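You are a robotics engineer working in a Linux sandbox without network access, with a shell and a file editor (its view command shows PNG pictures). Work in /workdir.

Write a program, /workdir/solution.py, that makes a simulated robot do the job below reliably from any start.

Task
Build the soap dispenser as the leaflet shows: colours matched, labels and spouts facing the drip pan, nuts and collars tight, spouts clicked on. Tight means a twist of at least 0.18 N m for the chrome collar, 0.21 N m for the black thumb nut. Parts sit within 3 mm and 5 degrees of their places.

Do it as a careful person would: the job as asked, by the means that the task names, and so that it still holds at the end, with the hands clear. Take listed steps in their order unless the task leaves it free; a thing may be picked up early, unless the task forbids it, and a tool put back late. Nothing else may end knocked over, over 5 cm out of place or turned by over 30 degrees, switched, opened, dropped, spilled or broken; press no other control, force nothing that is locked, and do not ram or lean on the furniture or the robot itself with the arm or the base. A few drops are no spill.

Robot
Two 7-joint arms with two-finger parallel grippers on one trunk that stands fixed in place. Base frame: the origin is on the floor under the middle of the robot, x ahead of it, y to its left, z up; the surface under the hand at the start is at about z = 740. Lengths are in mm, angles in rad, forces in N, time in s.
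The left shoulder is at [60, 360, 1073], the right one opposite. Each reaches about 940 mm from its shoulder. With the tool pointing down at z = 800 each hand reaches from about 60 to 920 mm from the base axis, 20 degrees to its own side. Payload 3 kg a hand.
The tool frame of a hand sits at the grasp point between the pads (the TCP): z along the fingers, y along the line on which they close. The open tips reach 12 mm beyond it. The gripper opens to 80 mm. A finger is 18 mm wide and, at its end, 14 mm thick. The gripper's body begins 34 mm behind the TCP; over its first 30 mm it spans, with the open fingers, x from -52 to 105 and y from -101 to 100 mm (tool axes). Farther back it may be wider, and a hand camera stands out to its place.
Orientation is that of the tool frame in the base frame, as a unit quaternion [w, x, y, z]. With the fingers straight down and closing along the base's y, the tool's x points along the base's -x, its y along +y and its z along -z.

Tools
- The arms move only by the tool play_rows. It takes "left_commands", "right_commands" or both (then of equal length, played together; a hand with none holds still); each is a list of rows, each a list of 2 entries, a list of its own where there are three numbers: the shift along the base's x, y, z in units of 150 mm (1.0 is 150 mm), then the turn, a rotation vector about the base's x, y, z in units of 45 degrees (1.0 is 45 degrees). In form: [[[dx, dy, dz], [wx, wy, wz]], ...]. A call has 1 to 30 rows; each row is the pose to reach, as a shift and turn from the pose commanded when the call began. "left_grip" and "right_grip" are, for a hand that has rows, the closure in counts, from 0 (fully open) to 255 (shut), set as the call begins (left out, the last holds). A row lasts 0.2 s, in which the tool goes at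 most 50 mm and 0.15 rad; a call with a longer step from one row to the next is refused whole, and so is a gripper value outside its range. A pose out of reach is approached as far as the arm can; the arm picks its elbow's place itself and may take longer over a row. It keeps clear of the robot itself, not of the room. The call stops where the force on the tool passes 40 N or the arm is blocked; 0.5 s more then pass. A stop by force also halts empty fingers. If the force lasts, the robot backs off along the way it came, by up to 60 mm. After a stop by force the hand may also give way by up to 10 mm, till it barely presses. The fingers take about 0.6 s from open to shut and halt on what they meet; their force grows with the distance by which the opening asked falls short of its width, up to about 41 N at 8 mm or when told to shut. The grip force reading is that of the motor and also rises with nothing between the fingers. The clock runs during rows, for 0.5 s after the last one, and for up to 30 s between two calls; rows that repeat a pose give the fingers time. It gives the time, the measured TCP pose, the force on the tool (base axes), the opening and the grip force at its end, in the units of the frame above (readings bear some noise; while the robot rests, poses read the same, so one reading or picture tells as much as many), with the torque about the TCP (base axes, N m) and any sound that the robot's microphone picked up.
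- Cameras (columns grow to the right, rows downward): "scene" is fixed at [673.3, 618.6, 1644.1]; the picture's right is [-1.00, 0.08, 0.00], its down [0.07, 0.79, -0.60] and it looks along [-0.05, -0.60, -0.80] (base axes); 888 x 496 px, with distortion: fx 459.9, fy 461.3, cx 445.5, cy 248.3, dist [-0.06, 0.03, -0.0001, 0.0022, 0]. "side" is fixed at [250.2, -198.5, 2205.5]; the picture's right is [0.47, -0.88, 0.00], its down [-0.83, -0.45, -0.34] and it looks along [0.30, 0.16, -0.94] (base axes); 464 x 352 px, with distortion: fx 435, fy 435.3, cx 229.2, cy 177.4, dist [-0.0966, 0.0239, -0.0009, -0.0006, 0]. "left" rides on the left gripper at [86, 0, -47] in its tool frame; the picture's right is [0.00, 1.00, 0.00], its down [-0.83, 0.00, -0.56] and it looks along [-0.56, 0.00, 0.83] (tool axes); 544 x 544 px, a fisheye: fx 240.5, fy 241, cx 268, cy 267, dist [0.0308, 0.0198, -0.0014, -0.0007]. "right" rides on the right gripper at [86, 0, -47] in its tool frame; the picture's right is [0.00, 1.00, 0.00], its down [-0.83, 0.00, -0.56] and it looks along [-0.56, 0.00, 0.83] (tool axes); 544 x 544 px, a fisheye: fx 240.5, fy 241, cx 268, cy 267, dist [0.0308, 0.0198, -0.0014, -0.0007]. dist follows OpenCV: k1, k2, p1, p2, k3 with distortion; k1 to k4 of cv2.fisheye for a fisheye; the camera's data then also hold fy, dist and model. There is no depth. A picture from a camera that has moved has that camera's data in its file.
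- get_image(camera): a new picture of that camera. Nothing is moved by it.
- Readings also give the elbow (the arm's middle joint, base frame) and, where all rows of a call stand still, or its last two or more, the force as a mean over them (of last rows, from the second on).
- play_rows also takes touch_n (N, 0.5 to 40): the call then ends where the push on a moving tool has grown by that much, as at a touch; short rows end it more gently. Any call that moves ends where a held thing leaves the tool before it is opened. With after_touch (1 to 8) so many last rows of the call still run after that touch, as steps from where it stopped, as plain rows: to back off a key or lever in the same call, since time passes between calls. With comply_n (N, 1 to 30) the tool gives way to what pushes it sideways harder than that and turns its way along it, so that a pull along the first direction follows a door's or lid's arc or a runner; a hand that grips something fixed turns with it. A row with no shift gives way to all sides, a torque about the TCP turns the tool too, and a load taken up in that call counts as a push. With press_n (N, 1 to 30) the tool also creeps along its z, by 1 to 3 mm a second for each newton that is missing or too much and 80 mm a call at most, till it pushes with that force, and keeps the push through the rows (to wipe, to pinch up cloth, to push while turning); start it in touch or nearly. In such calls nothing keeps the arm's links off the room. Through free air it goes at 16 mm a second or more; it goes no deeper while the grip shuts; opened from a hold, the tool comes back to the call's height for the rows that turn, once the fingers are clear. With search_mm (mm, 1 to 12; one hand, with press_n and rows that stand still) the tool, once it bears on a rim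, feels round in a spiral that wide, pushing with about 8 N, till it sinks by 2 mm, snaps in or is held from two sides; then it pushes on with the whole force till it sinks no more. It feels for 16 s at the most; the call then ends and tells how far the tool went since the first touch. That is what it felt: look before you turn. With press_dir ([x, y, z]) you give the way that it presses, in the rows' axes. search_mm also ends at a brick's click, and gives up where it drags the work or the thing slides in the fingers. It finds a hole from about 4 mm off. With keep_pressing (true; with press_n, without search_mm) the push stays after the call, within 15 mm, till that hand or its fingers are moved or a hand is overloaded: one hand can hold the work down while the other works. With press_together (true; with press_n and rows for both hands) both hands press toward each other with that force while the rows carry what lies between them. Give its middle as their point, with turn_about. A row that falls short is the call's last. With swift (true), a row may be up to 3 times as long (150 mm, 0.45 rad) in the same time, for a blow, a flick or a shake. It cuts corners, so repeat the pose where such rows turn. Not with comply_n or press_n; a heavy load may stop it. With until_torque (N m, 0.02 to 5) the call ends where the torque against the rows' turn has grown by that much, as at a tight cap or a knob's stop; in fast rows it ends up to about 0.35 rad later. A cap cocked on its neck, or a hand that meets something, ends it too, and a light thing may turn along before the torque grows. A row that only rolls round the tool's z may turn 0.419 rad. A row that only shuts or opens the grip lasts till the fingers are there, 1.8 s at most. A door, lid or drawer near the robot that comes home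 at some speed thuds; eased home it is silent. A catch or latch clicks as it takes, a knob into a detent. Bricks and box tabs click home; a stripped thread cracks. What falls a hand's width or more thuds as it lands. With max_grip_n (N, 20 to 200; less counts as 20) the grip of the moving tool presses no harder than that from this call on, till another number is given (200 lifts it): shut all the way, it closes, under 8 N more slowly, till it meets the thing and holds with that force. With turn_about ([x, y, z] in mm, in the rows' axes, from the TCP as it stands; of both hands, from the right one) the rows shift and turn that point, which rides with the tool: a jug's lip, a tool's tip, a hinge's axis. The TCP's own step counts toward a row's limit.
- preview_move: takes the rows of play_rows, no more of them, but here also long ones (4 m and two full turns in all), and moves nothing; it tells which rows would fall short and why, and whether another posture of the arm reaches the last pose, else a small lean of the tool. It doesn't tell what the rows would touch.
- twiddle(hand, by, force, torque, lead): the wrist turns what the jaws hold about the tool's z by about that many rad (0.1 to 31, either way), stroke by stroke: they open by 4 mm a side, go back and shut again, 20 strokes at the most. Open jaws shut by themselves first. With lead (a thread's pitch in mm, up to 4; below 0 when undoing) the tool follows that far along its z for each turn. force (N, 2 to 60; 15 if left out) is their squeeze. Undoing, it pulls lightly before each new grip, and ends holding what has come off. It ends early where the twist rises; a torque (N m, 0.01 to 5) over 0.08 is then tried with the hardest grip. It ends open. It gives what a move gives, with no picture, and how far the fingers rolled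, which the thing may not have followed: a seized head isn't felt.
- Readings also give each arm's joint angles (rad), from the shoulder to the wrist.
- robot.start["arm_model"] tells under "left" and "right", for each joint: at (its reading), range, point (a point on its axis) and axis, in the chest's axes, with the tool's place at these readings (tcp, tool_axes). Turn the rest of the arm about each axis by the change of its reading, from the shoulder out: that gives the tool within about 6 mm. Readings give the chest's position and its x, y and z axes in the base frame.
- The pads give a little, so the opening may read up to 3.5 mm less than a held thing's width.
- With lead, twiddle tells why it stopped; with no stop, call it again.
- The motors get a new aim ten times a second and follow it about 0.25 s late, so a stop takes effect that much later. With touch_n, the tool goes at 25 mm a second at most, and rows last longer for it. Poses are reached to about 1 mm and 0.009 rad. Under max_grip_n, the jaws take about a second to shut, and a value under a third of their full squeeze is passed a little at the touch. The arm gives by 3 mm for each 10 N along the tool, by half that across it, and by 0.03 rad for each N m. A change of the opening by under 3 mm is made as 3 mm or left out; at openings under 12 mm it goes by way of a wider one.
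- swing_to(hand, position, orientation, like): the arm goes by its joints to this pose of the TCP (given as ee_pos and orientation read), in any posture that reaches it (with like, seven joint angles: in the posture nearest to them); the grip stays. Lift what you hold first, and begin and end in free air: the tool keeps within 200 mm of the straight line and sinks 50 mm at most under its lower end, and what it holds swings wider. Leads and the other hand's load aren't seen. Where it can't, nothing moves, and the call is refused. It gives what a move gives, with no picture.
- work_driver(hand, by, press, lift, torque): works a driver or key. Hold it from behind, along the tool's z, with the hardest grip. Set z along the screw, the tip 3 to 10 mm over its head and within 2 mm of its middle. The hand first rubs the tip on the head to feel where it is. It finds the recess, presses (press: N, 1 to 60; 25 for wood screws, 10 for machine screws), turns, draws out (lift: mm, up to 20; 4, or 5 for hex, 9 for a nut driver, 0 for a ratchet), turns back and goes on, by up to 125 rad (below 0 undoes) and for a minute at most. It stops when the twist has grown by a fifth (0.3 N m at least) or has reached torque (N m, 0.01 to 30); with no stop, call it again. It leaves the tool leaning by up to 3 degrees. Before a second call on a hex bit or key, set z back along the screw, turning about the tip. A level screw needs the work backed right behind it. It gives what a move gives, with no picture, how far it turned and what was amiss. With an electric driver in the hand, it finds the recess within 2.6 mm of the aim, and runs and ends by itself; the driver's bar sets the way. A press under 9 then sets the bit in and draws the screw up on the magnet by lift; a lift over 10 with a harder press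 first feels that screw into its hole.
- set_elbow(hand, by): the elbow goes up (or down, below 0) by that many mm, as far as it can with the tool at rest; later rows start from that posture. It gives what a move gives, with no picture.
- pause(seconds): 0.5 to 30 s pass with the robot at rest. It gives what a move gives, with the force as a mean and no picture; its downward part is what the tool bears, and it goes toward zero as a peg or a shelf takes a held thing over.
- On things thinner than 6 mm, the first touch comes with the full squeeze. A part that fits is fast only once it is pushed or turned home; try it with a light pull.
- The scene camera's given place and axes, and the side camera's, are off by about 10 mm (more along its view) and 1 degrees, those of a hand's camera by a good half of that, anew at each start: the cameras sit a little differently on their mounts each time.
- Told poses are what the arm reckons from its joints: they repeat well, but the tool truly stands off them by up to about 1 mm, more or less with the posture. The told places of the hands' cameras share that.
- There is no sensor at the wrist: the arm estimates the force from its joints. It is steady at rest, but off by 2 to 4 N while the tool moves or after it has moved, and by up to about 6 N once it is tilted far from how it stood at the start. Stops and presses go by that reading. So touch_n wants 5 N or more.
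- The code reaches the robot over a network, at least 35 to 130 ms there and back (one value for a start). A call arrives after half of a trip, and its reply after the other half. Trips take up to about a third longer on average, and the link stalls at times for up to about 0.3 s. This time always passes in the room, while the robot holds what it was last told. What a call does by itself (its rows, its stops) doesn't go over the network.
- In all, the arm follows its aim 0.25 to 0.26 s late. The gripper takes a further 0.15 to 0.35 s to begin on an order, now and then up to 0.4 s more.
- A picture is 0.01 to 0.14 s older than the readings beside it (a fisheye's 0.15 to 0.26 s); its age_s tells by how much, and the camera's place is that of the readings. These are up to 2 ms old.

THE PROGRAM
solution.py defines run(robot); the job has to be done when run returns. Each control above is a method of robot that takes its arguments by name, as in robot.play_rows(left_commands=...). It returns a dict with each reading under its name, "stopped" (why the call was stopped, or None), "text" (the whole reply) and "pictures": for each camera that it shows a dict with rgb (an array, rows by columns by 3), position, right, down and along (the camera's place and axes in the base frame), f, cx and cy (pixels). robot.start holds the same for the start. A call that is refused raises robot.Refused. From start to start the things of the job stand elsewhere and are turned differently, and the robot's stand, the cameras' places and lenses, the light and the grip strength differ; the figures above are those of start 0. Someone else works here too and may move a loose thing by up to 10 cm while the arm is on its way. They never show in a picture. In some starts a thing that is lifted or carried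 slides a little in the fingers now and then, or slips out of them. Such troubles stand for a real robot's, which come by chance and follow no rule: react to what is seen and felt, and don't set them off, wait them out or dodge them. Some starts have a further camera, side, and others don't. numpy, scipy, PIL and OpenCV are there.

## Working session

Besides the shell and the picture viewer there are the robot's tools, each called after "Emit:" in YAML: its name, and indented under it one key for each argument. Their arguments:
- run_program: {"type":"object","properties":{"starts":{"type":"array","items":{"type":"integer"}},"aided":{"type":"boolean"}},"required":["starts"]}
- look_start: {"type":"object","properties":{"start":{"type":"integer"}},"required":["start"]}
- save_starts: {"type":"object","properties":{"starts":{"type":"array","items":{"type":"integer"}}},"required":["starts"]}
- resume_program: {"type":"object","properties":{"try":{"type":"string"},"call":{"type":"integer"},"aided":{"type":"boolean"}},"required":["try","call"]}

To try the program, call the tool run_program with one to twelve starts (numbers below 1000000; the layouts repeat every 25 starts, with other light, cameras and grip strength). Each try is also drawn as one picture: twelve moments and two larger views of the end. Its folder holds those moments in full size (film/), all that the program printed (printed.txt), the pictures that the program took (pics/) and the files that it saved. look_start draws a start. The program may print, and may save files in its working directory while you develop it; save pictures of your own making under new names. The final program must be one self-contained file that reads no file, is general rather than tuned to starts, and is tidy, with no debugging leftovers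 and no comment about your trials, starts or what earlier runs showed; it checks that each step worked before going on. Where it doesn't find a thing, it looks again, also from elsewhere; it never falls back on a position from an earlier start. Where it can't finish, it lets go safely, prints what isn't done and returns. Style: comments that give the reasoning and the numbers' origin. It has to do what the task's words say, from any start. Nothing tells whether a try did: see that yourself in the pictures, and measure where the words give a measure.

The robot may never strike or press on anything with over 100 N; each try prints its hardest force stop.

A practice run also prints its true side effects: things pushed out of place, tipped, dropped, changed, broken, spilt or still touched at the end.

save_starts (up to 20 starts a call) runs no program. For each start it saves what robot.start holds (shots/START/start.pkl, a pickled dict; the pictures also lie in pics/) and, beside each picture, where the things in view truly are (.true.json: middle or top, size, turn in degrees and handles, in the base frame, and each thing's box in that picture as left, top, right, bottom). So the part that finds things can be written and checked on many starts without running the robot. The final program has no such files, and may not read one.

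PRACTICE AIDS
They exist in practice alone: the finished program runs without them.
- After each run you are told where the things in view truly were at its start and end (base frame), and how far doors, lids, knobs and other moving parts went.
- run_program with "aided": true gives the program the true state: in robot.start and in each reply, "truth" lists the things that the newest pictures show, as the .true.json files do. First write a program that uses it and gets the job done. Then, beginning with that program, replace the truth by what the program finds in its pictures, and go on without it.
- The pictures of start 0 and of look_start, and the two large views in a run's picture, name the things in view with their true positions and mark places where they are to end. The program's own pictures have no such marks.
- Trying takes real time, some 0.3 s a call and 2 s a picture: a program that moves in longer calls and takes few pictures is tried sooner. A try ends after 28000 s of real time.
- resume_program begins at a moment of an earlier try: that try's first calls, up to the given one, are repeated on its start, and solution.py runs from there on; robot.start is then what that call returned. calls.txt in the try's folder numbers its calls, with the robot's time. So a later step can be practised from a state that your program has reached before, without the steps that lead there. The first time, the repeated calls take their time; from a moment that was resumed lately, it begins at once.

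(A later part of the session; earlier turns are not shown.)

```bash
cd /workdir && cat src/50_plan.py; cat dev/70_dev.py; ls runs | tail -30
```

```text
# --------------------------------------------------------------------------------------------
# Planning: which hand takes a part how, and where it is set down on the way if need be.
# --------------------------------------------------------------------------------------------

HOVER = 65.0                 # over a grasp by this much, the hand's camera has the part in its middle
DESCENT = 20.0               # mm a row: in the 0.25 s that a stop takes, the arm's give then adds under 50 N


def grip(point, below, width, headings, most, spare=(16, 10), cost=0.0, rest=0, fine=90, inward=9, aside=(0,), rolls=(0,)):
    """A family of grips on a part that rests in the given way.

    The pads meet at the point (in the part's frame) and reach no more than `below` under it. They
    close along y turned by a heading, and the tool leans about that line by up to `most`. The
    jaws open by `spare` more than the width. Only leans up to `fine` may fit the part into place.
    To get a part out of a corner, the pads may also stand aside (mm) or close askew (rolls).
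    """
    return types.SimpleNamespace(**locals())


ALONG_X, ALONG_Y = (90, 270), (0, 180)
ACROSS_ARM = (0, 20, 160, 180, 200, 340)
ASKEW = (40, 140, 220, 320)                # a pad then pushes the spout's arm round by some degrees
CORNER = dict(cost=2, fine=-1, aside=(0, -6, 6), rolls=(0, -12, 12))
GRIPS = {
    # The pan's wall is pinched: beside the tile slots there is no room for a finger outside it.
    "pan": [grip((-22, y, 9.5), 4.5, 2.5, ALONG_X, 42, (14,), abs(y) / 25) for y in (0, -35, 35)]
           + [grip((0, y, 9), 6, 47, ALONG_X, 42, cost=2, fine=-1) for y in (0, -35, 35)]
           + [grip((0, -93.5, 9.5), 4.5, 2.5, ALONG_Y, 42, (14,), 3, fine=-1)],
    # By its tab, with the finger tips over the rim of the pan that it goes into; or across its width.
    "grid": [grip((0, 0, 16), 4, 4, ALONG_X, 42, (12,))]
            + [grip((0, y, 5), below, 39, ALONG_X, 42, (12, 8), 2 + abs(y) / 30 + (below < 3), fine=-1)
               for y in (0, -25, 25, -50, 50, -75, 75) for below in (4, 1.5)],
    # By its ends, with the tips clear of the pocket's lip behind its slot. Pinched by its faces, it
    # would lean over between the pads.
    "tile": [grip((-2, 0, 22), 6, 44, ALONG_Y, 42, (12, 8)), grip((0, 0, 6), 6, 44, ALONG_Y, 56, (12, 8), rest=3, fine=-1),
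             *(grip((0, 0, z), 1.5, 44, ALONG_Y, 56, (12, 8), 1, rest) for rest in (1, 2) for z in (21, 25))],
    "flask": [grip((0, 0, 102), 9, 24, range(0, 360, 15), 63, (20, 12), 0.5, fine=42),
              grip((0, 0, 79), 8, 48, range(0, 360, 90), 49),
              *(grip((0, 0, z), 9, 48, range(0, 360, 90), 126, cost=1, fine=56) for z in (64, 35)),
              grip((0, 0, 45), 9, 48, range(0, 360, 90), 126, (10,), 2, fine=-1, aside=(-8, 8))],
    # Where it lies at the start, only fingers in its holes can lean far enough to reach it.
    "bar": [grip((0, y, 3), 2.7, 42, ALONG_X, 21, (14, 10), abs(y) / 18) for y in (0, -36, 36)]
           + [grip((0, -36, 2.5), below, 46, ALONG_Y, 28, (12,), 3, fine=-1) for below in (2.1, 5.5)],
    "nut": [grip((0, 0, 9), 6, 27, (0,), 49, fine=21), grip((0, 0, 9), 7, 27, ALONG_X, 42, rest=1, fine=-1),
            grip((0, 0, 9), 4.5, 27, (0,), 42, rest=2, fine=-1)],
    "pump": [grip((0, 0, 20), 7.5, 8, (0,), 42, (16,)), grip((0, 0, 24), 7, 8, ALONG_X, 49, (16,), 2, 1)],
    "collar": [grip((0, 0, 11), 6, 34, (0,), 49, fine=21)],
    # One that lies on its side is taken from the tip of its arm to its back, to turn it about that
    # arm, or by its ends, to bring it to where there is room for that.
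    "spout": [grip((0, 0, 14), 7, 23.5, ACROSS_ARM, 42, fine=28), grip((0, 0, 14), 7, 23.5, ASKEW, 42, cost=1, fine=-1)]
             + [grip((-22.9, y, 15), below, 69.3, ALONG_X, 49, (10.7,), rest=rest, fine=-1, inward=5.5)
                for rest, y, below in ((1, -4.8, 3.2), (2, 4.8, 3.2), (3, 0, 7))]
             + [grip((0, 0, 11.5), below, 23, ALONG_Y, 21, cost=cost, rest=rest, fine=-1)
                for rest in (1, 2, 3) for below, cost in ((8, 0), (2, 1))]
             + [grip((0, 0, 18), 5, 23.5, ACROSS_ARM + ASKEW, 56, (9,), **CORNER),
                grip((-22.9, 0, 15), 8, 69.3, ALONG_X, 56, (10.7,), inward=5.5, **CORNER),
                *(grip((x, 0, 17), 4, 7.6, ALONG_Y, 56, (9,), **CORNER) for x in (-30, -48))]}


class Grasps:
    """All ways to hold a kind of part: tool poses in the part's frame, and what goes with each."""

    def __init__(self, kind):
        rows, skin = [], kind.shape.solids.skin(2 if kind.radius < 45 else 3)
        for g in GRIPS[kind.name]:
            rest, shut = kind.rests[g.rest], hand_solids(g.width + 4)
            near = skin[np.linalg.norm(skin - g.point, axis=1) < 120]
            for towards, lean, aside in itertools.product(g.headings, range(-g.most, g.most + 1, 7), g.aside):
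                R = turn(Y, lean) @ DOWN
                side = 1 if lean >= 0 else -1
                # From the finger's lowest corner the point lies up and, unless the finger stands
                # on that corner, inward.
                inward = -g.inward * side * np.cos(np.radians(2 * lean))
                to_point = place(R, (-9 * side, 0, 12.25)) + g.below * Z + (inward + aside) * X
                if abs(lean) > 90:
                    to_point = 3 * R[:3, 2] + aside * X
                at_point = inverse(rest) @ shift(place(rest, g.point)) @ turn(Z, towards)
                local = place(inverse(at_point @ shift(-to_point) @ R), near)
                if shut.only(slice(0, 4)).distance(local).min() > 0.2 and shut.only(slice(4, 8)).distance(local).min() > 2.5:
                    rows += [(at_point @ turn(X, roll) @ shift(-to_point) @ R, g.width, g.width + spare,
                              g.cost + (spare != g.spare[0]) + abs(aside) / 4 + abs(roll) / 5, abs(lean) <= g.fine)
                             for spare in g.spare for roll in g.rolls]
        self.T, self.width, self.opening, self.cost, self.fine = map(np.array, zip(*rows))
        n = kind.fold or 24
        self.spins = np.array([turn(Z, 360 * k / n) for k in range(n)])


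class Planner:
    STAGE = 6.0              # a setting down costs as much as leaning the tool by 60 degrees more

    def __init__(self, world, arms):
        self.world, self.arms, self.grasps = world, arms, {}
        hand = hand_solids(0)
        parts = [hand.only([k]).skin(spacing) for k, spacing in enumerate((4.6, 7, 4.6, 7, 11.5, 11.5, 23, 11.5))]
        self.points = np.concatenate(parts)
        self.fingers = sum(len(p) for p in parts[:4])
        # As the jaws open, a finger's inner face marks where it was and its outer face where it gets to.
        y = self.points[:, 1]
        self.side = np.concatenate([np.full(len(p), s) for p, s in zip(parts, (1, 1, -1, -1, 0, 0, 0, 0))])
        self.outer = np.clip(np.abs(y) / 14.5, 0, 1)
        self.ball = np.array([leaning(a, b) for a in range(0, 91, 18) for b in range(0, 360, 360 // (1 + a // 5))])

    def hand_points(self, arm, tools, width, opening):
        """Points on the hand, the wrist and the forearm's end for each tool pose; the fingers' come first."""
        local = np.repeat(self.points[None], len(tools), 0)
        width, opening = np.reshape(width, (-1, 1)), np.reshape(opening, (-1, 1))
        local[..., 1] += self.side * (width + self.outer * (opening - width)) / 2
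        wrist = arm.posture(tools)[2][:, None]
        forearm = wrist + 120 * unit(arm.shoulder - wrist)
        return np.concatenate([local @ tools[:, :3, :3].transpose(0, 2, 1) + tools[:, None, :3, 3],
                               wrist + 72 * self.ball, forearm + 62 * self.ball], 1)

    def cost(self, arm, tools, width, opening, rise, relief):
        """How awkward it is to bring the hand straight down to each tool pose; infinite if it can't be done."""
        cost = np.full(len(tools), np.inf)
        k = np.flatnonzero(arm.reaches(tools) & arm.reaches(raised(tools, rise)) & (tools[:, 2, 2] < -0.45))
        for k in np.array_split(k, len(k) // 200 + 1):
            points = self.hand_points(arm, tools[k], *(np.broadcast_to(w, len(tools))[k] for w in (width, opening)))
            fingers, body = points[:, :self.fingers], points[:, self.fingers:]
            clear = [(p[..., 2] - relief.at(p, margin)).min(1, initial=1e3) > over
                     for p, margin, over in ((fingers, 2, 0.1), (body, 4, 3), (fingers, 6, 0.1), (body, 12, 8))]
            length, degrees, _ = arm.posture(tools[k])
            awkward = (np.degrees(np.arccos(np.clip(-tools[k, 2, 2], -1, 1))) / 10 + 1.5 * ~clear[2] + 1.0 * ~clear[3]
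                       + np.maximum(1 - length / 15, 0) + np.maximum(1.5 - degrees / 20, 0) + np.abs(arm.twist(tools[k])) / 300)
            cost[k] = np.where(clear[0] & clear[1], awkward, np.inf)
        return cost

    def ways(self, grasps, poses, rise, relief, wanted=True, letting_go=False):
        """For a part at any of the poses (pose, grasp, 4, 4): the least cost by arm and grasp, and
        the pose that has it."""
        poses = np.broadcast_to(poses, (len(poses), len(grasps.T), 4, 4))
        opening = np.minimum(grasps.opening, grasps.width + 12) if letting_go else grasps.opening
        cost = np.full((len(self.arms), *poses.shape[:2]), np.inf)
        for a, arm in enumerate(self.arms):
            g = np.flatnonzero(np.broadcast_to(wanted, (len(self.arms), len(grasps.T)))[a])
            if len(g):
                tools = (poses[:, g] @ grasps.T[g]).reshape(-1, 4, 4)
                widths = (np.tile(w[g], len(poses)) for w in (grasps.width, opening))
                cost[a][:, g] = self.cost(arm, tools, *widths, rise, relief).reshape(len(poses), -1)
        return cost.min(1) + grasps.cost, poses[cost.argmin(1), np.arange(len(grasps.T))]

    @staticmethod
    def rise(part, T, relief):
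        """How far a part has to come up from this pose to be free of what is round it."""
        skin = place(T, part.kind.skin)
        return max((relief.at(skin, 4) - skin[:, 2]).max(), 5)

    def spots(self, part, rest, relief, away):
        """Free places on the mat for a part that rests so, where both hands get at it best, each
        with a cost for being cramped or near the points in `away`. What can't stand goes into a holder."""
        if rest[2, 2] > 0.9 and not part.kind.stands:
            return [(T @ turn(Z, yaw), 0) for T in self.world.holders(part) for yaw in (0, 180)
                    if not len(away) or np.linalg.norm(place(T, part.kind.middle) - part.middle) > 25]
        mat = self.world.mat.T
        room = Relief(Solids(), distance_to(np.abs(relief.z - mat[2, 3]) > 0.5))
        centres = place(mat, np.stack(np.meshgrid(np.arange(-145, 60, 8.0), np.arange(-370, 371, 16.0), [0.0]), -1).reshape(-1, 3))
        # The hand's body reaches about 100 mm to each side of what it takes.
        near = np.maximum(150 - np.linalg.norm(centres[:, None, :2] - np.reshape(away, (-1, 3))[:, :2], axis=2).min(1, initial=150), 0)
        farther_arm = np.max([np.linalg.norm((centres - arm.shoulder)[:, :2], axis=1) for arm in self.arms], axis=0)
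        rest = shift(-place(rest, part.kind.middle) * [1, 1, 0]) @ rest
        outline = place(rest, part.kind.skin[::len(part.kind.skin) // 120 + 1])
        yaws = np.arange(0, 360 if rest[2, 2] ** 2 < 0.99 else 360 / part.kind.fold if part.kind.fold else 1, 30)
        found = []
        for yaw in yaws + heading(mat[:3, 0]):
            free = room.at(centres[:, None] + place(turn(Z, yaw), outline)).min(1)
            merit = np.where(free > 5 + part.kind.radius / 25, 3 * np.minimum(free, 30) - np.maximum(farther_arm, 740) - 10 * near, -np.inf)
            for _ in range(3 if len(yaws) > 6 else 6):
                k = merit.argmax()
                if merit[k] > -np.inf:
                    found.append((shift(centres[k]) @ turn(Z, yaw) @ rest, max(1.5 - free[k] / 14, 0) + near[k] / 10))
                merit[np.linalg.norm(centres - centres[k], axis=1) < 70] = -np.inf
        return found

    @staticmethod
    def tipped(kind, grasps, T, degrees):
        """The part at a pose, tipped about each grasp's closing line and standing on its edge. To lay
        it down, that line is also made level, or the lower finger would reach the mat first."""
        R, closing = np.zeros((len(grasps.T), 4, 4)) + np.eye(4), grasps.T[:, :3, 1]
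        levelling = np.cross(T[2, :3], closing) * (closing @ T[2, :3])[:, None] * (abs(T[2, 2]) < 0.5)
        R[:, :3, :3] = (Rotation.from_rotvec(levelling) * Rotation.from_rotvec(closing * np.radians(degrees))).as_matrix()
        poses = T @ shift(kind.middle) @ R @ shift(-kind.middle)
        skin = kind.skin[::len(kind.skin) // 300 + 1]
        poses[:, 2, 3] = place(T, skin)[:, 2].min() - (poses[:, 2, :3] @ skin.T).min(1)
        return poses

    def take(self, part, relief):
        """The grasps of a part's kind, and their costs and the part's pose for taking it where it is."""
        if part.kind not in self.grasps:
            self.grasps[part.kind] = Grasps(part.kind)
        grasps, rise = self.grasps[part.kind], max(self.rise(part, part.T, relief) + 20, HOVER)
        return grasps, *self.ways(grasps, (part.T @ grasps.spins)[:, None], rise, relief)

    def plan(self, part, goal, aside=False, away=()):
        """The next move that brings a part towards its goal, or None. With `aside`, it is to be
        set down on the mat in any case."""
        kind, relief = part.kind, self.world.relief(part)
        grasps, take, start = self.take(part, relief)
        for T in part.misses:
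            take += 4 * (np.abs(start @ grasps.T - T)[..., :3, :3].max((-1, -2)) < 0.3)
        if not np.isfinite(take).any():
            return None
        fit_in, to = self.ways(grasps, (goal @ grasps.spins)[:, None], self.rise(part, goal, relief) + 20, relief, grasps.fine, True)
        set_down, down_at = np.full(take.shape, np.inf), to.copy()
        direct = np.inf if aside else fit_in
        # Costs are worked out backwards from the goal: by way of one place on the mat, and failing
        # that by way of more. A part let go of on its edge, tipped by up to 24 degrees, falls onto its foot.
        upright, plain = kind.rests[:1], grasps.cost < 2
        now = kind.nearest_rest(part.T)
        lying = [now] + [rest for rest in kind.unheld if rest[2, 2] < 0.75 and not np.allclose(rest, now)]
        further = [(lying, plain), ([now], False)] if part.T[2, 2] < -0.75 else [(lying if part.T[2, 2] < 0.75 else upright, False)]
        for rests, more in ((upright, False), (upright, plain), *further):
            if (take + direct).min() < self.STAGE + 2 or np.isfinite(take + set_down).any():
                break
            onward = np.minimum(fit_in, set_down)
            stages = [(crowded + self.STAGE + (self.ways(grasps, (T @ grasps.spins)[:, None], HOVER, relief, np.isfinite(onward))[0]
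                                               + onward).min(), T) for rest in rests for T, crowded in self.spots(part, rest, relief, away)]
            for value, T in sorted(stages, key=lambda stage: stage[0])[:30]:
                turned_over = part.T[2, :3] @ T[2, :3] < 0.75 and kind.fold or part.T[2, 2] < 0.75 <= T[2, 2]
                for tip in (0, -12, 12, -24, 24) if turned_over and (kind.stands or T[2, 2] < 0.75) else (0,):
                    if np.isfinite(value):
                        poses = np.array([self.tipped(kind, grasps, S, tip) for S in T @ grasps.spins])
                        cost, at = self.ways(grasps, poses, HOVER, relief, np.isfinite(take) | more, True)
                        cost += value + abs(tip) / 8
                        better = cost < set_down
                        set_down[better], down_at[better] = cost[better], at[better]
        total = take + np.minimum(direct, set_down)
        a, g = np.unravel_index(total.argmin(), total.shape)
        if not np.isfinite(total[a, g]):
            return None
        final = not aside and fit_in[a, g] <= set_down[a, g]
        return types.SimpleNamespace(arm=self.arms[a], start=start[a, g], grasp=grasps.T[g], width=grasps.width[g],
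                                     opening=grasps.opening[g], to=(to if final else down_at)[a, g], final=final, cost=total[a, g])

    def push(self, arm, part):
        """Tool poses to begin and end a push on a small part with the tube of the pump in hand,
        which reaches where the hand's body has no room. Or None. It goes towards the nearest place
        that is 70 mm from all that is tall, and no farther from the robot than the base."""
        world, pump, skin = self.world, arm.part.kind.skin, place(part.T, part.kind.skin)
        with_it, without, floor = world.relief(), world.relief(part), skin[:, 2].min()
        cramped = distance_to(without.z > floor + 45) < 70
        cramped[int(world.base.T[0, 3]) - Relief.LOW[0]:] = True
        to_go = Relief(Solids(), distance_to(~cramped))
        foot = skin[skin[:, 2] < floor + 8]
        # The tube's end stays 5 mm over the ground: pushed that low, the part slides and doesn't tip.
        centre = np.r_[foot[:, :2].mean(0), floor + 5 - pump[:, 2].min()]
        clear = lambda points, relief, margin=2: (points[..., 2] > relief.at(points, margin)).all()
        pushes = []
        for way in (leaning(90, towards) for towards in range(0, 360, 6)):
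            start, steps = centre - 17.5 * way, np.linspace(0, 32, 9)[:, None, None] * way
            if clear(pump + start, with_it) and clear(pump + start + steps, without) and clear(foot + 2 * Z + steps, without, -1):
                pushes.append((to_go.at(centre + 30 * way), start, start + 35 * way))
        holds = np.array([turn(Z, spin) @ inverse(arm.hold) for spin in range(0, 360, 15)])
        for _, *ends in sorted(pushes, key=lambda push: push[0]):
            cost = sum(self.cost(arm, shift(end) @ holds, arm.width, arm.width, 45, with_it) for end in ends)
            if np.isfinite(cost).any():
                return [shift(end) @ holds[cost.argmin()] for end in ends]
        return None

    def route(self, arm, B, load=None, lowest=0.0):
        """Rows to a tool pose: straight up, across at the lowest height that clears everything by
        15 mm, and straight down. The load is points in the tool's frame."""
        A, relief = arm.pose, self.world.relief()
        tops = [raised(T, max(lowest - T[2, 3], 0)) for T in (A, B)]
        for _ in range(6):
            tops = [arm.drawn_in(T) for T in tops]
            across = arm.sweep(*tops)
            fine = np.array([tops[0]] + [T for a, b in zip([tops[0]] + across, across) for T in between(a, b, 14, 4)])
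            points = self.hand_points(arm, fine, arm.gap, 80 if load is None else arm.gap)
            if load is not None:
                points = np.concatenate([points, load @ fine[:, :3, :3].transpose(0, 2, 1) + fine[:, None, :3, 3]], 1)
            lack = (relief.at(points, 12) + 15 - points[..., 2]).max(1)
            if lack.max() < 1:
                break
            level = (fine[:, 2, 3] + lack)[lack > 0].max()
            tops = [raised(T, max(level - T[2, 3], 0)) for T in tops]
        if load is not None:
            # A load rises only where it has to, by a slope that ends a good row early: if it slips,
            # it has less far to fall.
            need, k = np.maximum(fine[:, 2, 3] + lack, lowest), np.arange(len(fine))
            need = (need - 14 * np.maximum(np.abs(k[:, None] - k) - 4, 0)).max(1)
            need[0], need[-1] = max(need[0], A[2, 3]), max(need[-1], B[2, 3])
            need = np.minimum(np.maximum.accumulate(need), np.maximum.accumulate(need[::-1])[::-1])
            fine = [arm.drawn_in(raised(T, min(z - T[2, 3], 0))) for T, z in zip(fine, need)]
            tops, across = [fine[0], fine[-1]], arm.pace(fine)
        # A row is repeated at each corner, or the arm would cut it.
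        up = between(A, tops[0]) + tops[:1] if apart(A, tops[0])[0] > 2 else []
        down = tops[1:] + between(tops[1], B, DESCENT) if apart(B, tops[1])[0] > 0.01 else []
        return up + across + down


# ---- development only
import pickle, sys, time, traceback
LOG = open('log.txt', 'w', buffering=1)
class Recorder:
    def __init__(s, robot): s.r, s.start, s.Refused, s.calls, s.truth, s.t, s.npic = robot, robot.start, robot.Refused, [], [], 0, 0
    def __getattr__(s, name):
        def call(**k):
            if s.t > LIMIT: raise RuntimeError('time limit')
            try: r = getattr(s.r, name)(**k)
            except s.Refused as e: s.calls.append((name, k, str(e))); log('REFUSED', str(e)[:200]); raise
            q = dict(r); s.t = r.get('t', s.t)
            if q.get('pictures'):
                q['pictures'] = {c: dict(p, rgb=cv2.imencode('.png', p['rgb'], [cv2.IMWRITE_PNG_COMPRESSION, 1])[1]) for c, p in q['pictures'].items()}; s.npic += 1
            if r.get('truth') and name == 'get_image': s.truth = r['truth']
            s.calls.append((name, k, q)); return r
        return call
REC, LIMIT = None, 1900
def log(*a): print('%d|%.0f' % (len(REC.calls), REC.t), *a, file=LOG)
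def f1(v): return ','.join('%.1f' % x for x in np.ravel(v))
def short(p): return ((p.tone or '')[:1] if p.tone in POCKETS else '') + p.kind.name
def terr(p, T):
    m = place(T, p.kind.middle); c = [np.array(t['centre']) - m for t in REC.truth if p.kind.name in t['name'] and (p.tone not in POCKETS or p.tone in t['name'])]
    return 'tru ' + f1(min(c, key=np.linalg.norm)) if c else ''
def wrap_(cls, name, after=None, before=None):
    f = getattr(cls, name)
    def g(*a, **k):
        caller = sys._getframe(1).f_code.co_name; b = before(caller, *a, **k) if before else None
        r = f(*a, **k)
        if after: after(caller, b, r, *a, **k)
        return r
    setattr(cls, name, g)
def a_refine(caller, b, r, w, p, T, views, doubt, *a, **k):
    if caller not in ('refine_resting', 'caught'):
        log('  fit', caller, short(p), 'e%.2f' % r[0], 'd', f1(place(r[1], p.kind.middle) - place(T, p.kind.middle)), 'r', f1(np.degrees(rotation_vector(r[1] @ inverse(T)))), terr(p, r[1]), 'pic', REC.npic - 1)
        FITS.append((caller, w.parts.index(p), REC.npic - 1, T, r[1], r[0], [q.T for q in w.parts]))
FITS = []
wrap_(World, 'refine', a_refine)
def a_play(caller, b, r, arm, poses, gap=None, **k):
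    d = arm.pose[:3, 3] - poses[-1][:3, 3]
    log('   ', arm.name[0], caller, len(poses), f1(arm.pose[:3, 3]), 'd', f1(d), 'a%.1f' % apart(arm.pose, poses[-1])[1], 'F', f1(arm.read('wrist_force')), 'Mz%.2f' % arm.read('ft_torque')[2], 'j%.3f' % arm.read('joint angles')[6], 'q' + f1(np.take(arm.read('joint angles'), (0, 1, 2, 4))), 'g%.1f/%.0f' % (arm.gap, arm.read('finger_force')), (r or '')[15:75], arm.heard[b:])
wrap_(Arm, 'play', a_play, lambda c, arm, *a, **k: len(arm.heard))
def a_plan(caller, b, m, P, p, goal, aside=False, away=()):
    lean = lambda T: angle_between(T[:3, 2], -Z)
    log('PLAN', short(p), f1(p.middle), 't%.0f' % angle_between(p.T[:3, 2], Z), 'aside' * bool(aside), 'None' if m is None else '%s lean %.0f>%.0f w%.0f/%.0f %s cost %.1f' % (m.arm.name, lean(m.start @ m.grasp), lean(m.to @ m.grasp), m.width, m.opening, 'final' if m.final else 'to ' + f1(m.to[:2, 3]), m.cost))
wrap_(Planner, 'plan', a_plan)
def b_search(caller, w, parts, *a): return list(parts), time.process_time()
def a_search(caller, b, r, w, parts, views, *a):
    log('SEARCH', caller, '%.0fs' % (time.process_time() - b[1]), '; '.join(short(p) + (' None' if p.T is None else ' %s t%.0f e%.2f %s' % (f1(p.middle), angle_between(p.T[:3, 2], Z), w.evidence(p, p.T, w.best_views(p, p.T, views)), terr(p, p.T) if len(b[0]) < 5 else '')) for p in b[0]))
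wrap_(World, 'search', a_search, b_search)
wrap_(World, 'find_mat', lambda c, b, r, w, v: log('MAT %.2f' % r, f1(w.mat.T[:2, 3]), heading(w.mat.T[:3, 0])))
wrap_(World, 'find_label', lambda c, b, r, w, f, v: log('LABEL', short(f), 'ok' if f.faces is None else f1(f.faces * 10)))
wrap_(World, 'witness', lambda c, b, r, w, p, *a: c != 'evidence' and log('  witness', short(p), f1(r)))
wrap_(World, 'refine_base', lambda c, b, r, w, v: log('  base', c, 'e%.2f' % r[0], 'd', f1(r[1][:2, 3] - w.base.T[:2, 3]), 'r%.2f' % heading((r[1] @ inverse(w.base.T))[:3, 0]), f1(r[1][:2, 3]), 'pic', REC.npic - 1))
wrap_(World, 'label_shares', lambda c, b, r, w, p, v: c == 'verify' and log('  label', short(p), f1(r * 10)))
wrap_(Planner, 'push', lambda c, b, r, P, arm, p: log('PUSH', short(p), f1(p.middle), r and f1(r[1][:2, 3] - r[0][:2, 3])))
wrap_(Arm, 'straighten', lambda c, b, r, arm: log('STRAIGHTEN', arm.name, f1(arm.read('joint angles')), arm.readings['stopped']))
for n in ('measure_hosts', 'tighten', 'review', 'inspect', 'look_for_label', 'let_go', 'survey', 'make_room', 'point'):
    if hasattr(Job, n): wrap_(Job, n, None, lambda c, j, *a, n=n, **k: log(n.upper(), short(a[0]) if a and isinstance(a[0], Part) else ''))
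wrap_(Job, 'stroke', lambda c, b, r, *a: log('TWIST %.0f %.2f' % r if r else 'TWIST none'))
_run, _print = run, print
def run(robot):
    global REC, print
    REC = Recorder(robot); t0 = time.time()
    def print(*a, **k):
        if 'file' not in k: log('PRINT', *a); a = ('%d|%.0f' % (len(REC.calls), REC.t), *a)
        _print(*a, **k)
    try: _run(REC)
    except Exception: _print(traceback.format_exc()[-900:]); log(traceback.format_exc())
    finally:
        _print('t %.0f calls %d pics %d wall %.0f cpu %.0f' % (REC.t, len(REC.calls), REC.npic, time.time() - t0, time.process_time()))
        pickle.dump(dict(start=dict(robot.start), calls=REC.calls, fits=FITS), open('rec.pkl', 'wb'))
019_start16
019_start17
019_start18
019_start19
019_start8
019_start9
020_start1
020_start10
020_start13
020_start16
020_start17
020_start19
020_start2
020_start20
020_start3
020_start4
020_start5
020_start6
021_start0
021_start11
021_start12
021_start14
021_start15
021_start18
021_start21
021_start22
021_start24
021_start7
021_start8
021_start9
```

```bash
cd /workdir && cat runs/021_start22/printed.txt | head -30; awk -F'|' '$1>=335 && $1<=356' runs/021_start22/log.txt | cut -c1-230
```

```text
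97|189 orange tile: it slipped out of the fingers
345|642 nut: the right hand did not get there (stopped in row 10 (right hand): the arm was blocked; the commanded pose is now the measured one)
346|644 nut: the right hand did not get there (stopped in row 2 (right hand): the arm was blocked (forearm on something outside); the commanded pose is now the measured one)
347|645 nut: the right hand did not get there (stopped in row 2 (right hand): the arm was blocked (forearm on something outside); the commanded pose is now the measured one)
348|647 nut: the right hand did not get there (stopped in row 2 (right hand): the arm was blocked (forearm on something outside); the commanded pose is now the measured one)
349|649 nut: the right hand did not get there (stopped in row 1 (right hand): the arm was blocked (forearm on something outside); the commanded pose is now the measured one)
350|651 nut: the right hand did not get there (stopped in row 1 (right hand): the arm was blocked (forearm on something outside); the commanded pose is now the measured one)
664|1269 The dispenser is built.
t 1269 calls 664 pics 115 wall 2443 cpu 123
335|628     r grip 1 636.5,-185.7,763.1 d 0.0,0.0,0.1 a0.0 F 2.7,-0.8,0.9 Mz0.02 j0.613 q-0.5,0.9,0.8,-0.9 g26.6/33  
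336|629     r line 1 636.6,-185.5,777.6 d 0.1,0.2,-0.5 a0.1 F 3.5,-0.8,-1.0 Mz-0.09 j0.609 q-0.5,0.9,0.8,-0.9 g26.6/33  
337|632     r travel 9 783.1,-89.9,901.5 d 0.0,0.4,1.0 a0.2 F 2.3,-2.2,0.1 Mz-0.23 j0.384 q-0.1,1.1,0.8,-0.7 g26.6/32  
338|632   fit <genexpr> nut e0.53 d -0.0,0.1,1.8 r -0.1,0.4,0.0  pic 68
338|632   base check_host e0.75 d 0.1,0.1 r0.22 783.1,39.8 pic 68
339|633     r line 1 782.9,-89.8,894.4 d -0.2,0.6,-0.3 a0.5 F 2.7,-1.6,1.6 Mz-0.21 j0.375 q-0.1,1.1,0.8,-0.7 g26.6/33  
340|634     r line 3 783.7,-91.2,883.7 d 0.6,-0.8,0.0 a0.2 F 1.5,-0.3,0.9 Mz-0.07 j0.380 q-0.1,1.1,0.8,-0.8 g26.6/33  
341|636     r line 6 784.0,-89.9,877.6 d 0.9,0.5,8.9 a0.2 F 1.1,-2.1,1.1 Mz-0.02 j0.389 q-0.1,1.1,0.8,-0.8 g26.6/33 5 (right hand): the force on the tool changed by as much as  
342|637     r grip 1 783.1,-91.3,878.0 d -0.9,-1.4,0.4 a0.0 F 1.5,-1.9,0.4 Mz-0.03 j0.391 q-0.1,1.1,0.8,-0.8 g38.6/0  
343|639     r line 6 783.0,-90.6,943.0 d -0.1,0.7,-0.0 a0.0 F 2.2,-1.1,0.5 Mz-0.12 j0.368 q-0.1,1.0,0.8,-0.7 g38.6/0  
344|639   fit <genexpr> nut e0.74 d 1.1,0.5,0.1 r -0.0,0.0,0.0  pic 69
344|639 TIGHTEN nut
345|642     r travel 10 563.5,-372.7,1013.9 d 43.5,57.3,-16.1 a5.0 F 2.1,-1.3,-0.6 Mz-0.13 j0.204 q-1.7,0.3,1.8,-0.4 g38.6/0 10 (right hand): the arm was blocked; the commanded pose is  
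345|642 PRINT nut: the right hand did not get there (stopped in row 10 (right hand): the arm was blocked; the commanded pose is now the measured one)
345|642 LET_GO 
345|642 TIGHTEN nut
346|644     r travel 2 562.5,-372.0,1015.0 d 42.5,58.0,-15.0 a5.3 F 1.3,-1.9,-0.8 Mz-0.14 j0.173 q-1.8,0.3,1.8,-0.4 g38.6/0 2 (right hand): the arm was blocked (forearm on something ou 
346|644 PRINT nut: the right hand did not get there (stopped in row 2 (right hand): the arm was blocked (forearm on something outside); the commanded pose is now the measured one)
346|644 LET_GO 
346|644 TIGHTEN nut
347|645     r travel 2 553.6,-383.7,1017.2 d 33.6,46.3,-12.8 a4.6 F 1.5,-2.3,-1.0 Mz-0.09 j0.154 q-1.9,0.3,1.9,-0.4 g38.6/0 2 (right hand): the arm was blocked (forearm on something ou 
347|645 PRINT nut: the right hand did not get there (stopped in row 2 (right hand): the arm was blocked (forearm on something outside); the commanded pose is now the measured one)
347|645 LET_GO 
347|645 TIGHTEN nut
348|647     r travel 2 544.3,-394.8,1019.6 d 24.3,35.2,-10.4 a4.0 F 1.1,-2.5,2.5 Mz-0.13 j0.140 q-2.0,0.3,2.0,-0.4 g38.6/0 2 (right hand): the arm was blocked (forearm on something ou 
348|647 PRINT nut: the right hand did not get there (stopped in row 2 (right hand): the arm was blocked (forearm on something outside); the commanded pose is now the measured one)
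348|647 LET_GO 
348|647 TIGHTEN nut
349|649     r travel 1 536.0,-406.1,1023.7 d 16.0,23.9,-6.3 a3.0 F 1.6,-0.5,-1.2 Mz0.00 j0.133 q-2.1,0.3,2.1,-0.4 g38.6/0 1 (right hand): the arm was blocked (forearm on something ou 
349|649 PRINT nut: the right hand did not get there (stopped in row 1 (right hand): the arm was blocked (forearm on something outside); the commanded pose is now the measured one)
349|649 LET_GO 
349|649 TIGHTEN nut
350|651     r travel 1 526.5,-417.8,1025.7 d 6.5,12.2,-4.3 a1.9 F 1.5,-0.4,-0.9 Mz-0.14 j0.131 q-2.2,0.3,2.1,-0.4 g38.6/0 1 (right hand): the arm was blocked (forearm on something ou 
350|651 PRINT nut: the right hand did not get there (stopped in row 1 (right hand): the arm was blocked (forearm on something outside); the commanded pose is now the measured one)
350|651 LET_GO 
350|651 TIGHTEN nut
351|652     r travel 1 521.5,-427.3,1028.4 d 1.5,2.7,-1.6 a0.7 F 0.8,-1.7,0.1 Mz-0.12 j0.143 q-2.2,0.4,2.1,-0.4 g38.6/0 1 (right hand): the arm was blocked (forearm on something ou 
352|656 STRAIGHTEN right -0.5,-0.2,0.3,2.4,0.1,0.9,-0.2 None
353|662     r travel 25 783.1,-90.0,922.1 d 0.2,0.4,0.6 a0.2 F 1.5,-3.1,-1.1 Mz-0.08 j-2.756 q0.0,1.0,0.6,-0.5 g38.6/0  
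355|664     r line 11 783.1,-90.3,871.1 d 0.2,0.1,-0.4 a0.2 F 0.1,0.1,-0.1 Mz-0.05 j-2.745 q0.0,1.1,0.6,-0.6 g38.6/0  
356|666     r grip 1 783.0,-90.3,871.2 d -0.1,0.0,0.1 a0.1 F 0.2,-0.1,-0.1 Mz-0.03 j-2.745 q0.0,1.1,0.6,-0.6 g26.9/33  
```

```bash
cd /workdir && cat runs/021_start21/printed.txt | head -30; grep -v '^[0-9|]*     [lr] ' runs/021_start21/log.txt | awk -F'|' '$1>=150' | cut -c1-200 | head -90
```

```text
137|266 green flask: it slipped out of the fingers
158|326 green flask: no hand can get at it
180|399 green flask: no hand can get at it
203|473 green flask: no hand can get at it
226|548 green flask: no hand can get at it
280|684 green flask: no hand can get at it
301|757 green flask: it is not where it was
379|920 green flask: it is nowhere to be seen
379|920 Stopped: the green flask could not be put in its place.
381|938 Not done: bar, pump, pump, pump, green flask, orange flask, purple flask, green spout, orange spout, purple spout, nut, nut, collar, collar, collar.
t 938 calls 381 pics 134 wall 1598 cpu 226
158|326 SEARCH inspect 4s gflask 865.5,-7.8,777.6 t98 e0.46 tru -1.5,-0.2,0.4
158|326 LABEL pflask 0.0,0.0,0.0,0.0,5.6,5.6,11.2,11.2
158|326 MAKE_ROOM 
158|326 PLAN gflask 865.5,-7.8,777.6 t98 aside None
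158|326 PLAN gflask 865.5,-7.8,777.6 t98 aside None
158|326 PLAN gflask 865.5,-7.8,777.6 t98 aside None
158|326 PLAN gflask 865.5,-7.8,777.6 t98 aside None
158|326 PLAN gflask 865.5,-7.8,777.6 t98 aside None
158|326 PLAN gflask 865.5,-7.8,777.6 t98 aside None
158|326 PLAN gflask 865.5,-7.8,777.6 t98 aside None
158|326 PLAN gflask 865.5,-7.8,777.6 t98 aside None
158|326 PLAN gflask 865.5,-7.8,777.6 t98 aside None
158|326 PLAN gflask 865.5,-7.8,777.6 t98 aside None
158|326 PLAN gflask 865.5,-7.8,777.6 t98 aside None
158|326 PLAN gflask 865.5,-7.8,777.6 t98 aside None
158|326 PLAN gflask 865.5,-7.8,777.6 t98 aside None
158|326 PLAN gflask 865.5,-7.8,777.6 t98 aside None
158|326 PLAN gflask 865.5,-7.8,777.6 t98 aside None
158|326 PRINT green flask: no hand can get at it
158|326 LET_GO 
158|326 REVIEW 
170|366   base confirm e0.70 d -0.6,0.5 r0.08 783.1,-59.5 pic 49
170|366   fit confirm gtile e0.66 d -0.3,0.6,0.1 r 0.0,-0.0,0.5 tru -0.6,-0.2,-0.1 pic 49
170|366   fit confirm otile e0.73 d -0.7,0.2,0.2 r 0.0,-0.0,-0.1 tru -0.4,0.4,-0.2 pic 49
170|366   fit confirm pan e0.88 d -0.2,0.8,0.5 r -0.1,0.2,0.5 tru -0.2,0.2,-0.6 pic 49
170|366   fit confirm grid e0.73 d -0.7,0.1,-0.3 r 0.1,0.1,0.3 tru -0.3,-0.4,0.2 pic 49
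170|366 SEARCH review 7s gflask 864.9,-7.6,777.4 t98 e0.55 tru -0.9,-0.4,0.6
170|366 LABEL gflask ok
170|366 LABEL pflask 0.0,0.0,0.0,0.0,5.6,5.6,19.2,19.2
170|366 INSPECT gflask
172|379 STRAIGHTEN right -0.6,-0.1,0.2,2.3,0.0,0.9,-0.4 None
180|399 SEARCH inspect 4s gflask 865.4,-7.7,777.7 t98 e0.47 tru -1.4,-0.3,0.3
180|399 LABEL pflask 0.0,0.0,0.0,0.0,5.6,5.6,22.0,22.0
180|399 MAKE_ROOM 
180|399 PLAN gflask 865.4,-7.7,777.7 t98 aside None
180|399 PLAN gflask 865.4,-7.7,777.7 t98 aside None
180|399 PLAN gflask 865.4,-7.7,777.7 t98 aside None
180|399 PLAN gflask 865.4,-7.7,777.7 t98 aside None
180|399 PLAN gflask 865.4,-7.7,777.7 t98 aside None
180|399 PLAN gflask 865.4,-7.7,777.7 t98 aside None
180|399 PLAN gflask 865.4,-7.7,777.7 t98 aside None
180|399 PLAN gflask 865.4,-7.7,777.7 t98 aside None
180|399 PLAN gflask 865.4,-7.7,777.7 t98 aside None
180|399 PLAN gflask 865.4,-7.7,777.7 t98 aside None
180|399 PLAN gflask 865.4,-7.7,777.7 t98 aside None
180|399 PLAN gflask 865.4,-7.7,777.7 t98 aside None
180|399 PLAN gflask 865.4,-7.7,777.7 t98 aside None
180|399 PLAN gflask 865.4,-7.7,777.7 t98 aside None
180|399 PLAN gflask 865.4,-7.7,777.7 t98 aside None
180|399 PRINT green flask: no hand can get at it
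180|399 LET_GO 
180|399 REVIEW 
189|430 STRAIGHTEN left -0.6,0.1,-0.0,2.1,0.0,1.0,-0.6 None
193|440   base confirm e0.69 d -0.3,0.2 r0.06 783.3,-59.8 pic 57
193|440   fit confirm gtile e0.64 d 0.1,0.2,0.1 r 0.0,-0.0,0.6 tru -1.0,0.2,-0.2 pic 57
193|440   fit confirm otile e0.73 d -0.2,0.2,0.1 r -0.0,-0.1,-0.3 tru -0.9,0.3,-0.1 pic 57
193|440   fit confirm pan e0.89 d 0.1,0.5,0.6 r 0.1,0.2,0.4 tru -0.5,0.4,-0.7 pic 57
193|440   fit confirm grid e0.72 d -0.4,-0.3,0.2 r 0.1,0.1,0.3 tru -0.6,-0.0,-0.3 pic 57
193|440 SEARCH review 7s gflask 865.2,-7.4,777.5 t99 e0.53 tru -1.2,-0.6,0.5
193|440 LABEL gflask ok
193|440 LABEL pflask 0.0,0.0,0.0,0.0,5.6,5.6,29.8,29.8
193|440 INSPECT gflask
195|453 STRAIGHTEN right -0.5,-0.1,0.2,2.3,0.0,0.9,-0.4 None
203|473 SEARCH inspect 5s gflask 865.4,-7.7,777.9 t98 e0.44 tru -1.4,-0.3,0.1
203|473 LABEL pflask 0.0,0.0,0.0,0.0,5.6,5.6,32.6,32.6
203|473 MAKE_ROOM 
203|473 PLAN gflask 865.4,-7.7,777.9 t98 aside None
203|473 PLAN gflask 865.4,-7.7,777.9 t98 aside None
203|473 PLAN gflask 865.4,-7.7,777.9 t98 aside None
203|473 PLAN gflask 865.4,-7.7,777.9 t98 aside None
203|473 PLAN gflask 865.4,-7.7,777.9 t98 aside None
203|473 PLAN gflask 865.4,-7.7,777.9 t98 aside None
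203|473 PLAN gflask 865.4,-7.7,777.9 t98 aside None
203|473 PLAN gflask 865.4,-7.7,777.9 t98 aside None
203|473 PLAN gflask 865.4,-7.7,777.9 t98 aside None
203|473 PLAN gflask 865.4,-7.7,777.9 t98 aside None
203|473 PLAN gflask 865.4,-7.7,777.9 t98 aside None
203|473 PLAN gflask 865.4,-7.7,777.9 t98 aside None
203|473 PLAN gflask 865.4,-7.7,777.9 t98 aside None
203|473 PLAN gflask 865.4,-7.7,777.9 t98 aside None
203|473 PLAN gflask 865.4,-7.7,777.9 t98 aside None
203|473 PRINT green flask: no hand can get at it
203|473 LET_GO 
203|473 REVIEW 
212|505 STRAIGHTEN left -0.5,0.1,-0.1,2.1,0.0,1.0,-0.6 None
216|514   base confirm e0.70 d -0.3,0.3 r0.06 783.3,-59.8 pic 65
216|514   fit confirm gtile e0.68 d 0.0,0.7,0.0 r 0.0,-0.0,0.2 tru -0.9,-0.3,-0.1 pic 65
216|514   fit confirm otile e0.73 d -0.6,0.1,0.4 r 0.0,0.0,-0.3 tru -0.5,0.5,-0.4 pic 65
216|514   fit confirm pan e0.89 d 0.1,0.7,0.4 r -0.0,0.1,0.5 tru -0.5,0.2,-0.6 pic 65
216|514   fit confirm grid e0.73 d -0.4,-0.0,-0.3 r 0.1,0.1,0.2 tru -0.5,-0.3,0.2 pic 65
```

```bash
cd /workdir && grep -l set_elbow -r dev src /tmp/src_* runs/*/calls.txt 2>/dev/null | head; ls dev; ls runs/021_start22; cat dev/rec.py | head -60; cat dev/75_exp.py | head -60
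```

```text
runs/018_start3/calls.txt
70_dev.py
75_exp.py
all.sh
b1.py
b2.py
cal.pkl
cal.py
cal2.py
cal3.py
env.py
f1.py
f2.py
f3.py
f4.py
f5.py
fake.py
fall.sh
fing.pkl
j1.py
k1.py
k2.py
l1.py
l2.py
n1.py
o1.py
p1.py
p2.py
p7.py
p8.py
pall.sh
q1.py
q2.py
r1.py
r2.py
r3.py
r4.py
r5.py
r6.py
r7.py
r8.py
r9.py
rec.py
s1.py
s10.py
s2.py
s3.py
s4.py
s9.py
sub.py
survey.py
sv.py
t1.py
t2.py
t3.py
t4.py
t5.py
t6.py
v1.py
w0.pkl
w1.pkl
w10.pkl
w11.pkl
w12.pkl
w13.pkl
w14.pkl
w15.pkl
w16.pkl
w17.pkl
w18.pkl
w19.pkl
w2.pkl
w20.pkl
w21.pkl
w22.pkl
w23.pkl
w24.pkl
w3.pkl
w4.pkl
w5.pkl
w6.pkl
w7.pkl
w8.pkl
w9.pkl
calls.txt
film
film.png
log.txt
pics
printed.txt
rec.pkl
solution.py
import os; os.chdir('/workdir')
exec(open('/workdir/dev/env.py').read().replace('[1-5]*','[1-6]*'))
class Replay:
    """gives the recorded replies in order"""
    class Refused(Exception): pass
    def __init__(s,name):
        s.d=pickle.load(open(glob.glob(f'runs/{name}/rec.pkl')[0],'rb')); s.start=s.d['start']; s.k=0
    def reply(s,k):
        r=s.d['calls'][k][2]
        if isinstance(r,dict) and r.get('pictures'): r=dict(r,pictures={c:dict(p,rgb=cv2.imdecode(p['rgb'],1)) for c,p in r['pictures'].items()})
        return r
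    def __getattr__(s,name):
        def call(**k):
            while s.d['calls'][s.k][0]!=name: s.k+=1
            s.k+=1; return s.reply(s.k-1)
        return call
class Run:
    """views of a recorded run, with the cameras calibrated afresh"""
    def __init__(s,name):
        s.r=r=Replay(name); s.job=j=Job(r); s.w=j.world; s.fits=r.d['fits']; s.pics=[]; rd=dict(r.start); s.cache={}
        for k,(n,kw,q) in enumerate(r.d['calls']):
            if n=='get_image': s.pics.append((k,kw['camera'],dict(rd)))
            elif isinstance(q,dict): rd.update(q)
        f=f'runs/{name}/cal.pkl'
        if os.path.exists(f) and not os.environ.get('RECAL'):
            cams,s.w.mat.T,s.base=pickle.load(open(f,'rb'))
            for a,c in zip(j.arms,cams): a.camera.__dict__.update(c)
        else:
            j.search_table=lambda v:None; j.travel=lambda *a,**k:None; cnt=itertools.count()
            j.look=lambda arm,T=None,gap=None:s.view(next(cnt)); j.begin(); s.base=s.w.base.T
            pickle.dump(([a.camera.__dict__ for a in j.arms],s.w.mat.T,s.base),open(f,'wb'))
    def view(s,n):
        if n not in s.cache:
            k,h,rd=s.pics[n]; s.job.readings.update(rd); arm=s.job.arms[h=='right']; s.cache[n]=arm.view=View(s.r.reply(k)['pictures'][h],arm.camera,arm.told,arm.gap)
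        return s.cache[n]
    def truth(s,n): return s.r.d['calls'][s.pics[n][0]][2].get('truth')
    def state(s,fit):
        for p,T in zip(s.w.parts,fit[6]): p.T=T
        return s.w.parts[fit[1]],s.view(fit[2])

# ---- experiments
KEYS = {581.1: 0, 467.4: 1, 490.9: 2, 548.8: 3, 600.2: 4, 527.4: 5, 588.0: 6, 602.7: 7, 528.1: 8, 563.7: 9, 517.1: 10, 521.8: 11, 634.8: 12, 627.7: 13, 581.8: 14, 508.7: 15, 543.7: 16, 575.4: 17, 559.2: 18, 567.3: 19, 530.0: 20, 564.2: 21, 530.5: 22, 576.2: 23, 523.4: 24}
_build, _steps, _take = Job.build, Job.steps, Planner.take
def only(test): Job.steps = lambda j: [p for p in _steps(j) if test(p)]
def tr(p):
    t = [t for t in REC.truth if p.kind.name in t['name'] and (p.tone not in POCKETS or p.tone in t['name'])]
    return 'truth ' + (f1(t[0]['centre']) + ' ' + str({k: v for k, v in t[0].items() if k not in ('centre', 'name', 'box', 'boxes')})[:130] if t else '-')
LEANS = [0, 90]
def take(P, part, relief):
    g, cost, start = _take(P, part, relief)
    if part.kind.name == 'spout' and part.T[2, 2] < .75:
        lean = np.degrees(np.arccos(np.clip(-(start @ g.T)[..., 2, 2], -1, 1)))
        cost = np.where((g.width > 60) & ((lean < LEANS[0]) | (lean > LEANS[1])), np.inf, cost)
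    return g, cost, start
def lay(j, part, r, rng):
    P, w, kind = j.planner, j.world, part.kind
    relief = w.relief(part); grasps, take, start = _take(P, part, relief); best = (np.inf,)
    for T, crowded in P.spots(part, kind.rests[r], relief, ()):
        for tip in (0, -12, 12, -24, 24, -34, 34):
            cost, at = P.ways(grasps, np.array([P.tipped(kind, grasps, T, tip)]), HOVER, relief, np.isfinite(take), True)
            total = take + cost + crowded + 2 * rng.random(); a, g = np.unravel_index(total.argmin(), total.shape)
            if total[a, g] < best[0]: best = total[a, g], types.SimpleNamespace(arm=j.arms[a], start=start[a, g], grasp=grasps.T[g], width=grasps.width[g], opening=grasps.opening[g], to=at[a, g], final=False)
    if len(best) == 1: log('LAY none'); return j.advance(part, (), [part.middle])
    move = best[1]
    if j.approach(part, move): j.pick(part, move); j.set_down(move.arm, move.to)
def lying(j, n):
    w, rng = j.world, np.random.default_rng(n); Planner.take = take
    GRIPS['spout'] += [grip((-22.9, y, 15), 3.2, 69.3, ALONG_X, 49, (10.7,), rest=rest, fine=-1, inward=5.5, cost=.01) for rest, y in ((1, -4.8), (2, 4.8))]
    j.begin(); w.base.placed = True; j.steps()
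    part = min(w.spouts, key=lambda p: j.effort(p)); k = n; j.bring(part, away=[part.middle])
    def a_pick(c, b, r, j, p, m): log('EXP picked', 'gap %.1f' % m.arm.gap)
    def b_pick(c, j, p, m): log('EXP pick from t%.0f w%.0f lean %.0f cam %s > lean %.0f t%.0f' % (angle_between(p.T[:3, 2], Z), m.width, angle_between((m.start @ m.grasp)[:3, 2], -Z), 'low' if (m.start @ m.grasp)[2, 0] < 0 else 'high', angle_between((m.to @ m.grasp)[:3, 2], -Z), angle_between(m.to[:3, 2], Z)))
    wrap_(Job, 'pick', a_pick, b_pick)
    while REC.t < LIMIT - 100:
        try:
            j.find(part); j.inspect(part); log('EXP state t%.0f' % angle_between(part.T[:3, 2], Z), f1(part.middle), tr(part))
            if part.upright:
                k += 1; LEANS[:] = ((0, 24), (24, 32), (0, 24), (38, 90))[k % 4]; part.misses = []; lay(j, part, 1 + k // 4 % 2, rng)
            elif k % 5 == 0 and abs(part.T[2, 2]) < .3: k += 1; lay(j, part, 3, rng)
            else:
                if not j.planner.plan(part, part.seat, True): log('EXP no plan', LEANS); LEANS[:] = 0, 90
                j.advance(part, (), ())
        except (Trouble, j.robot.Refused) as t: log('EXP trouble', t); j.let_go()
def snapped(j, n):
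    w = j.world; f = w.flasks[1]; only(lambda p: p is f or p.host is f); _build(j)
    part = w.spouts[1]; aim = tool_at(place(part.seat, (0, 0, 14))); arm = max(j.arms, key=lambda arm: arm.posture(aim)[0])
    j.look(arm, raised(aim, 50), 40); log('EXP before', tr(part))
    for deg in (10, -20, 6):
        j.lower(arm, aim, 1.5); arm.width = 23.5; arm.grip(0, max_grip_n=30); s = arm.roll(deg, 2, 0, until_torque=.15)
        log('EXP rolled', deg, s, arm.read('ft_torque'), heading((arm.pose @ inverse(aim))[:3, 0])); arm.grip(40); arm.line(raised(aim, 50), DESCENT, rest=2); v = j.look(arm)
        e, T = w.refine_swivelled(part, part.seat, [v], SNUG); log('EXP after e%.2f yaw %.1f' % (e, heading(T[:3, 0])), tr(part), tr(f))
    for spare in (8, 4, 3, 2, 1, 0, -1, -2):
        arm = j.arms[1]; T = arm.drawn_in(tool_at((1100, w.mat.T[1, 3] - 36, 960), 0, leaning(28, 0)), spare); T = arm.drawn_in(T, spare)
        if spare == 8: j.look(arm, T)
        else: s = arm.play([T] * 2); log('EXP reach', spare, '%.1f' % arm.posture(T)[0], f1(arm.pose[:3, 3] - T[:3, 3]), '%.1f' % apart(T, arm.pose)[1], arm.read('joint angles'), s)
def build(j):
    global LIMIT
    n = KEYS[j.robot.start['left_ee_pos'][0]]
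    if n in (1, 2, 3, 4, 5, 6, 19, 20): LIMIT = 1300; return lying(j, n)
```

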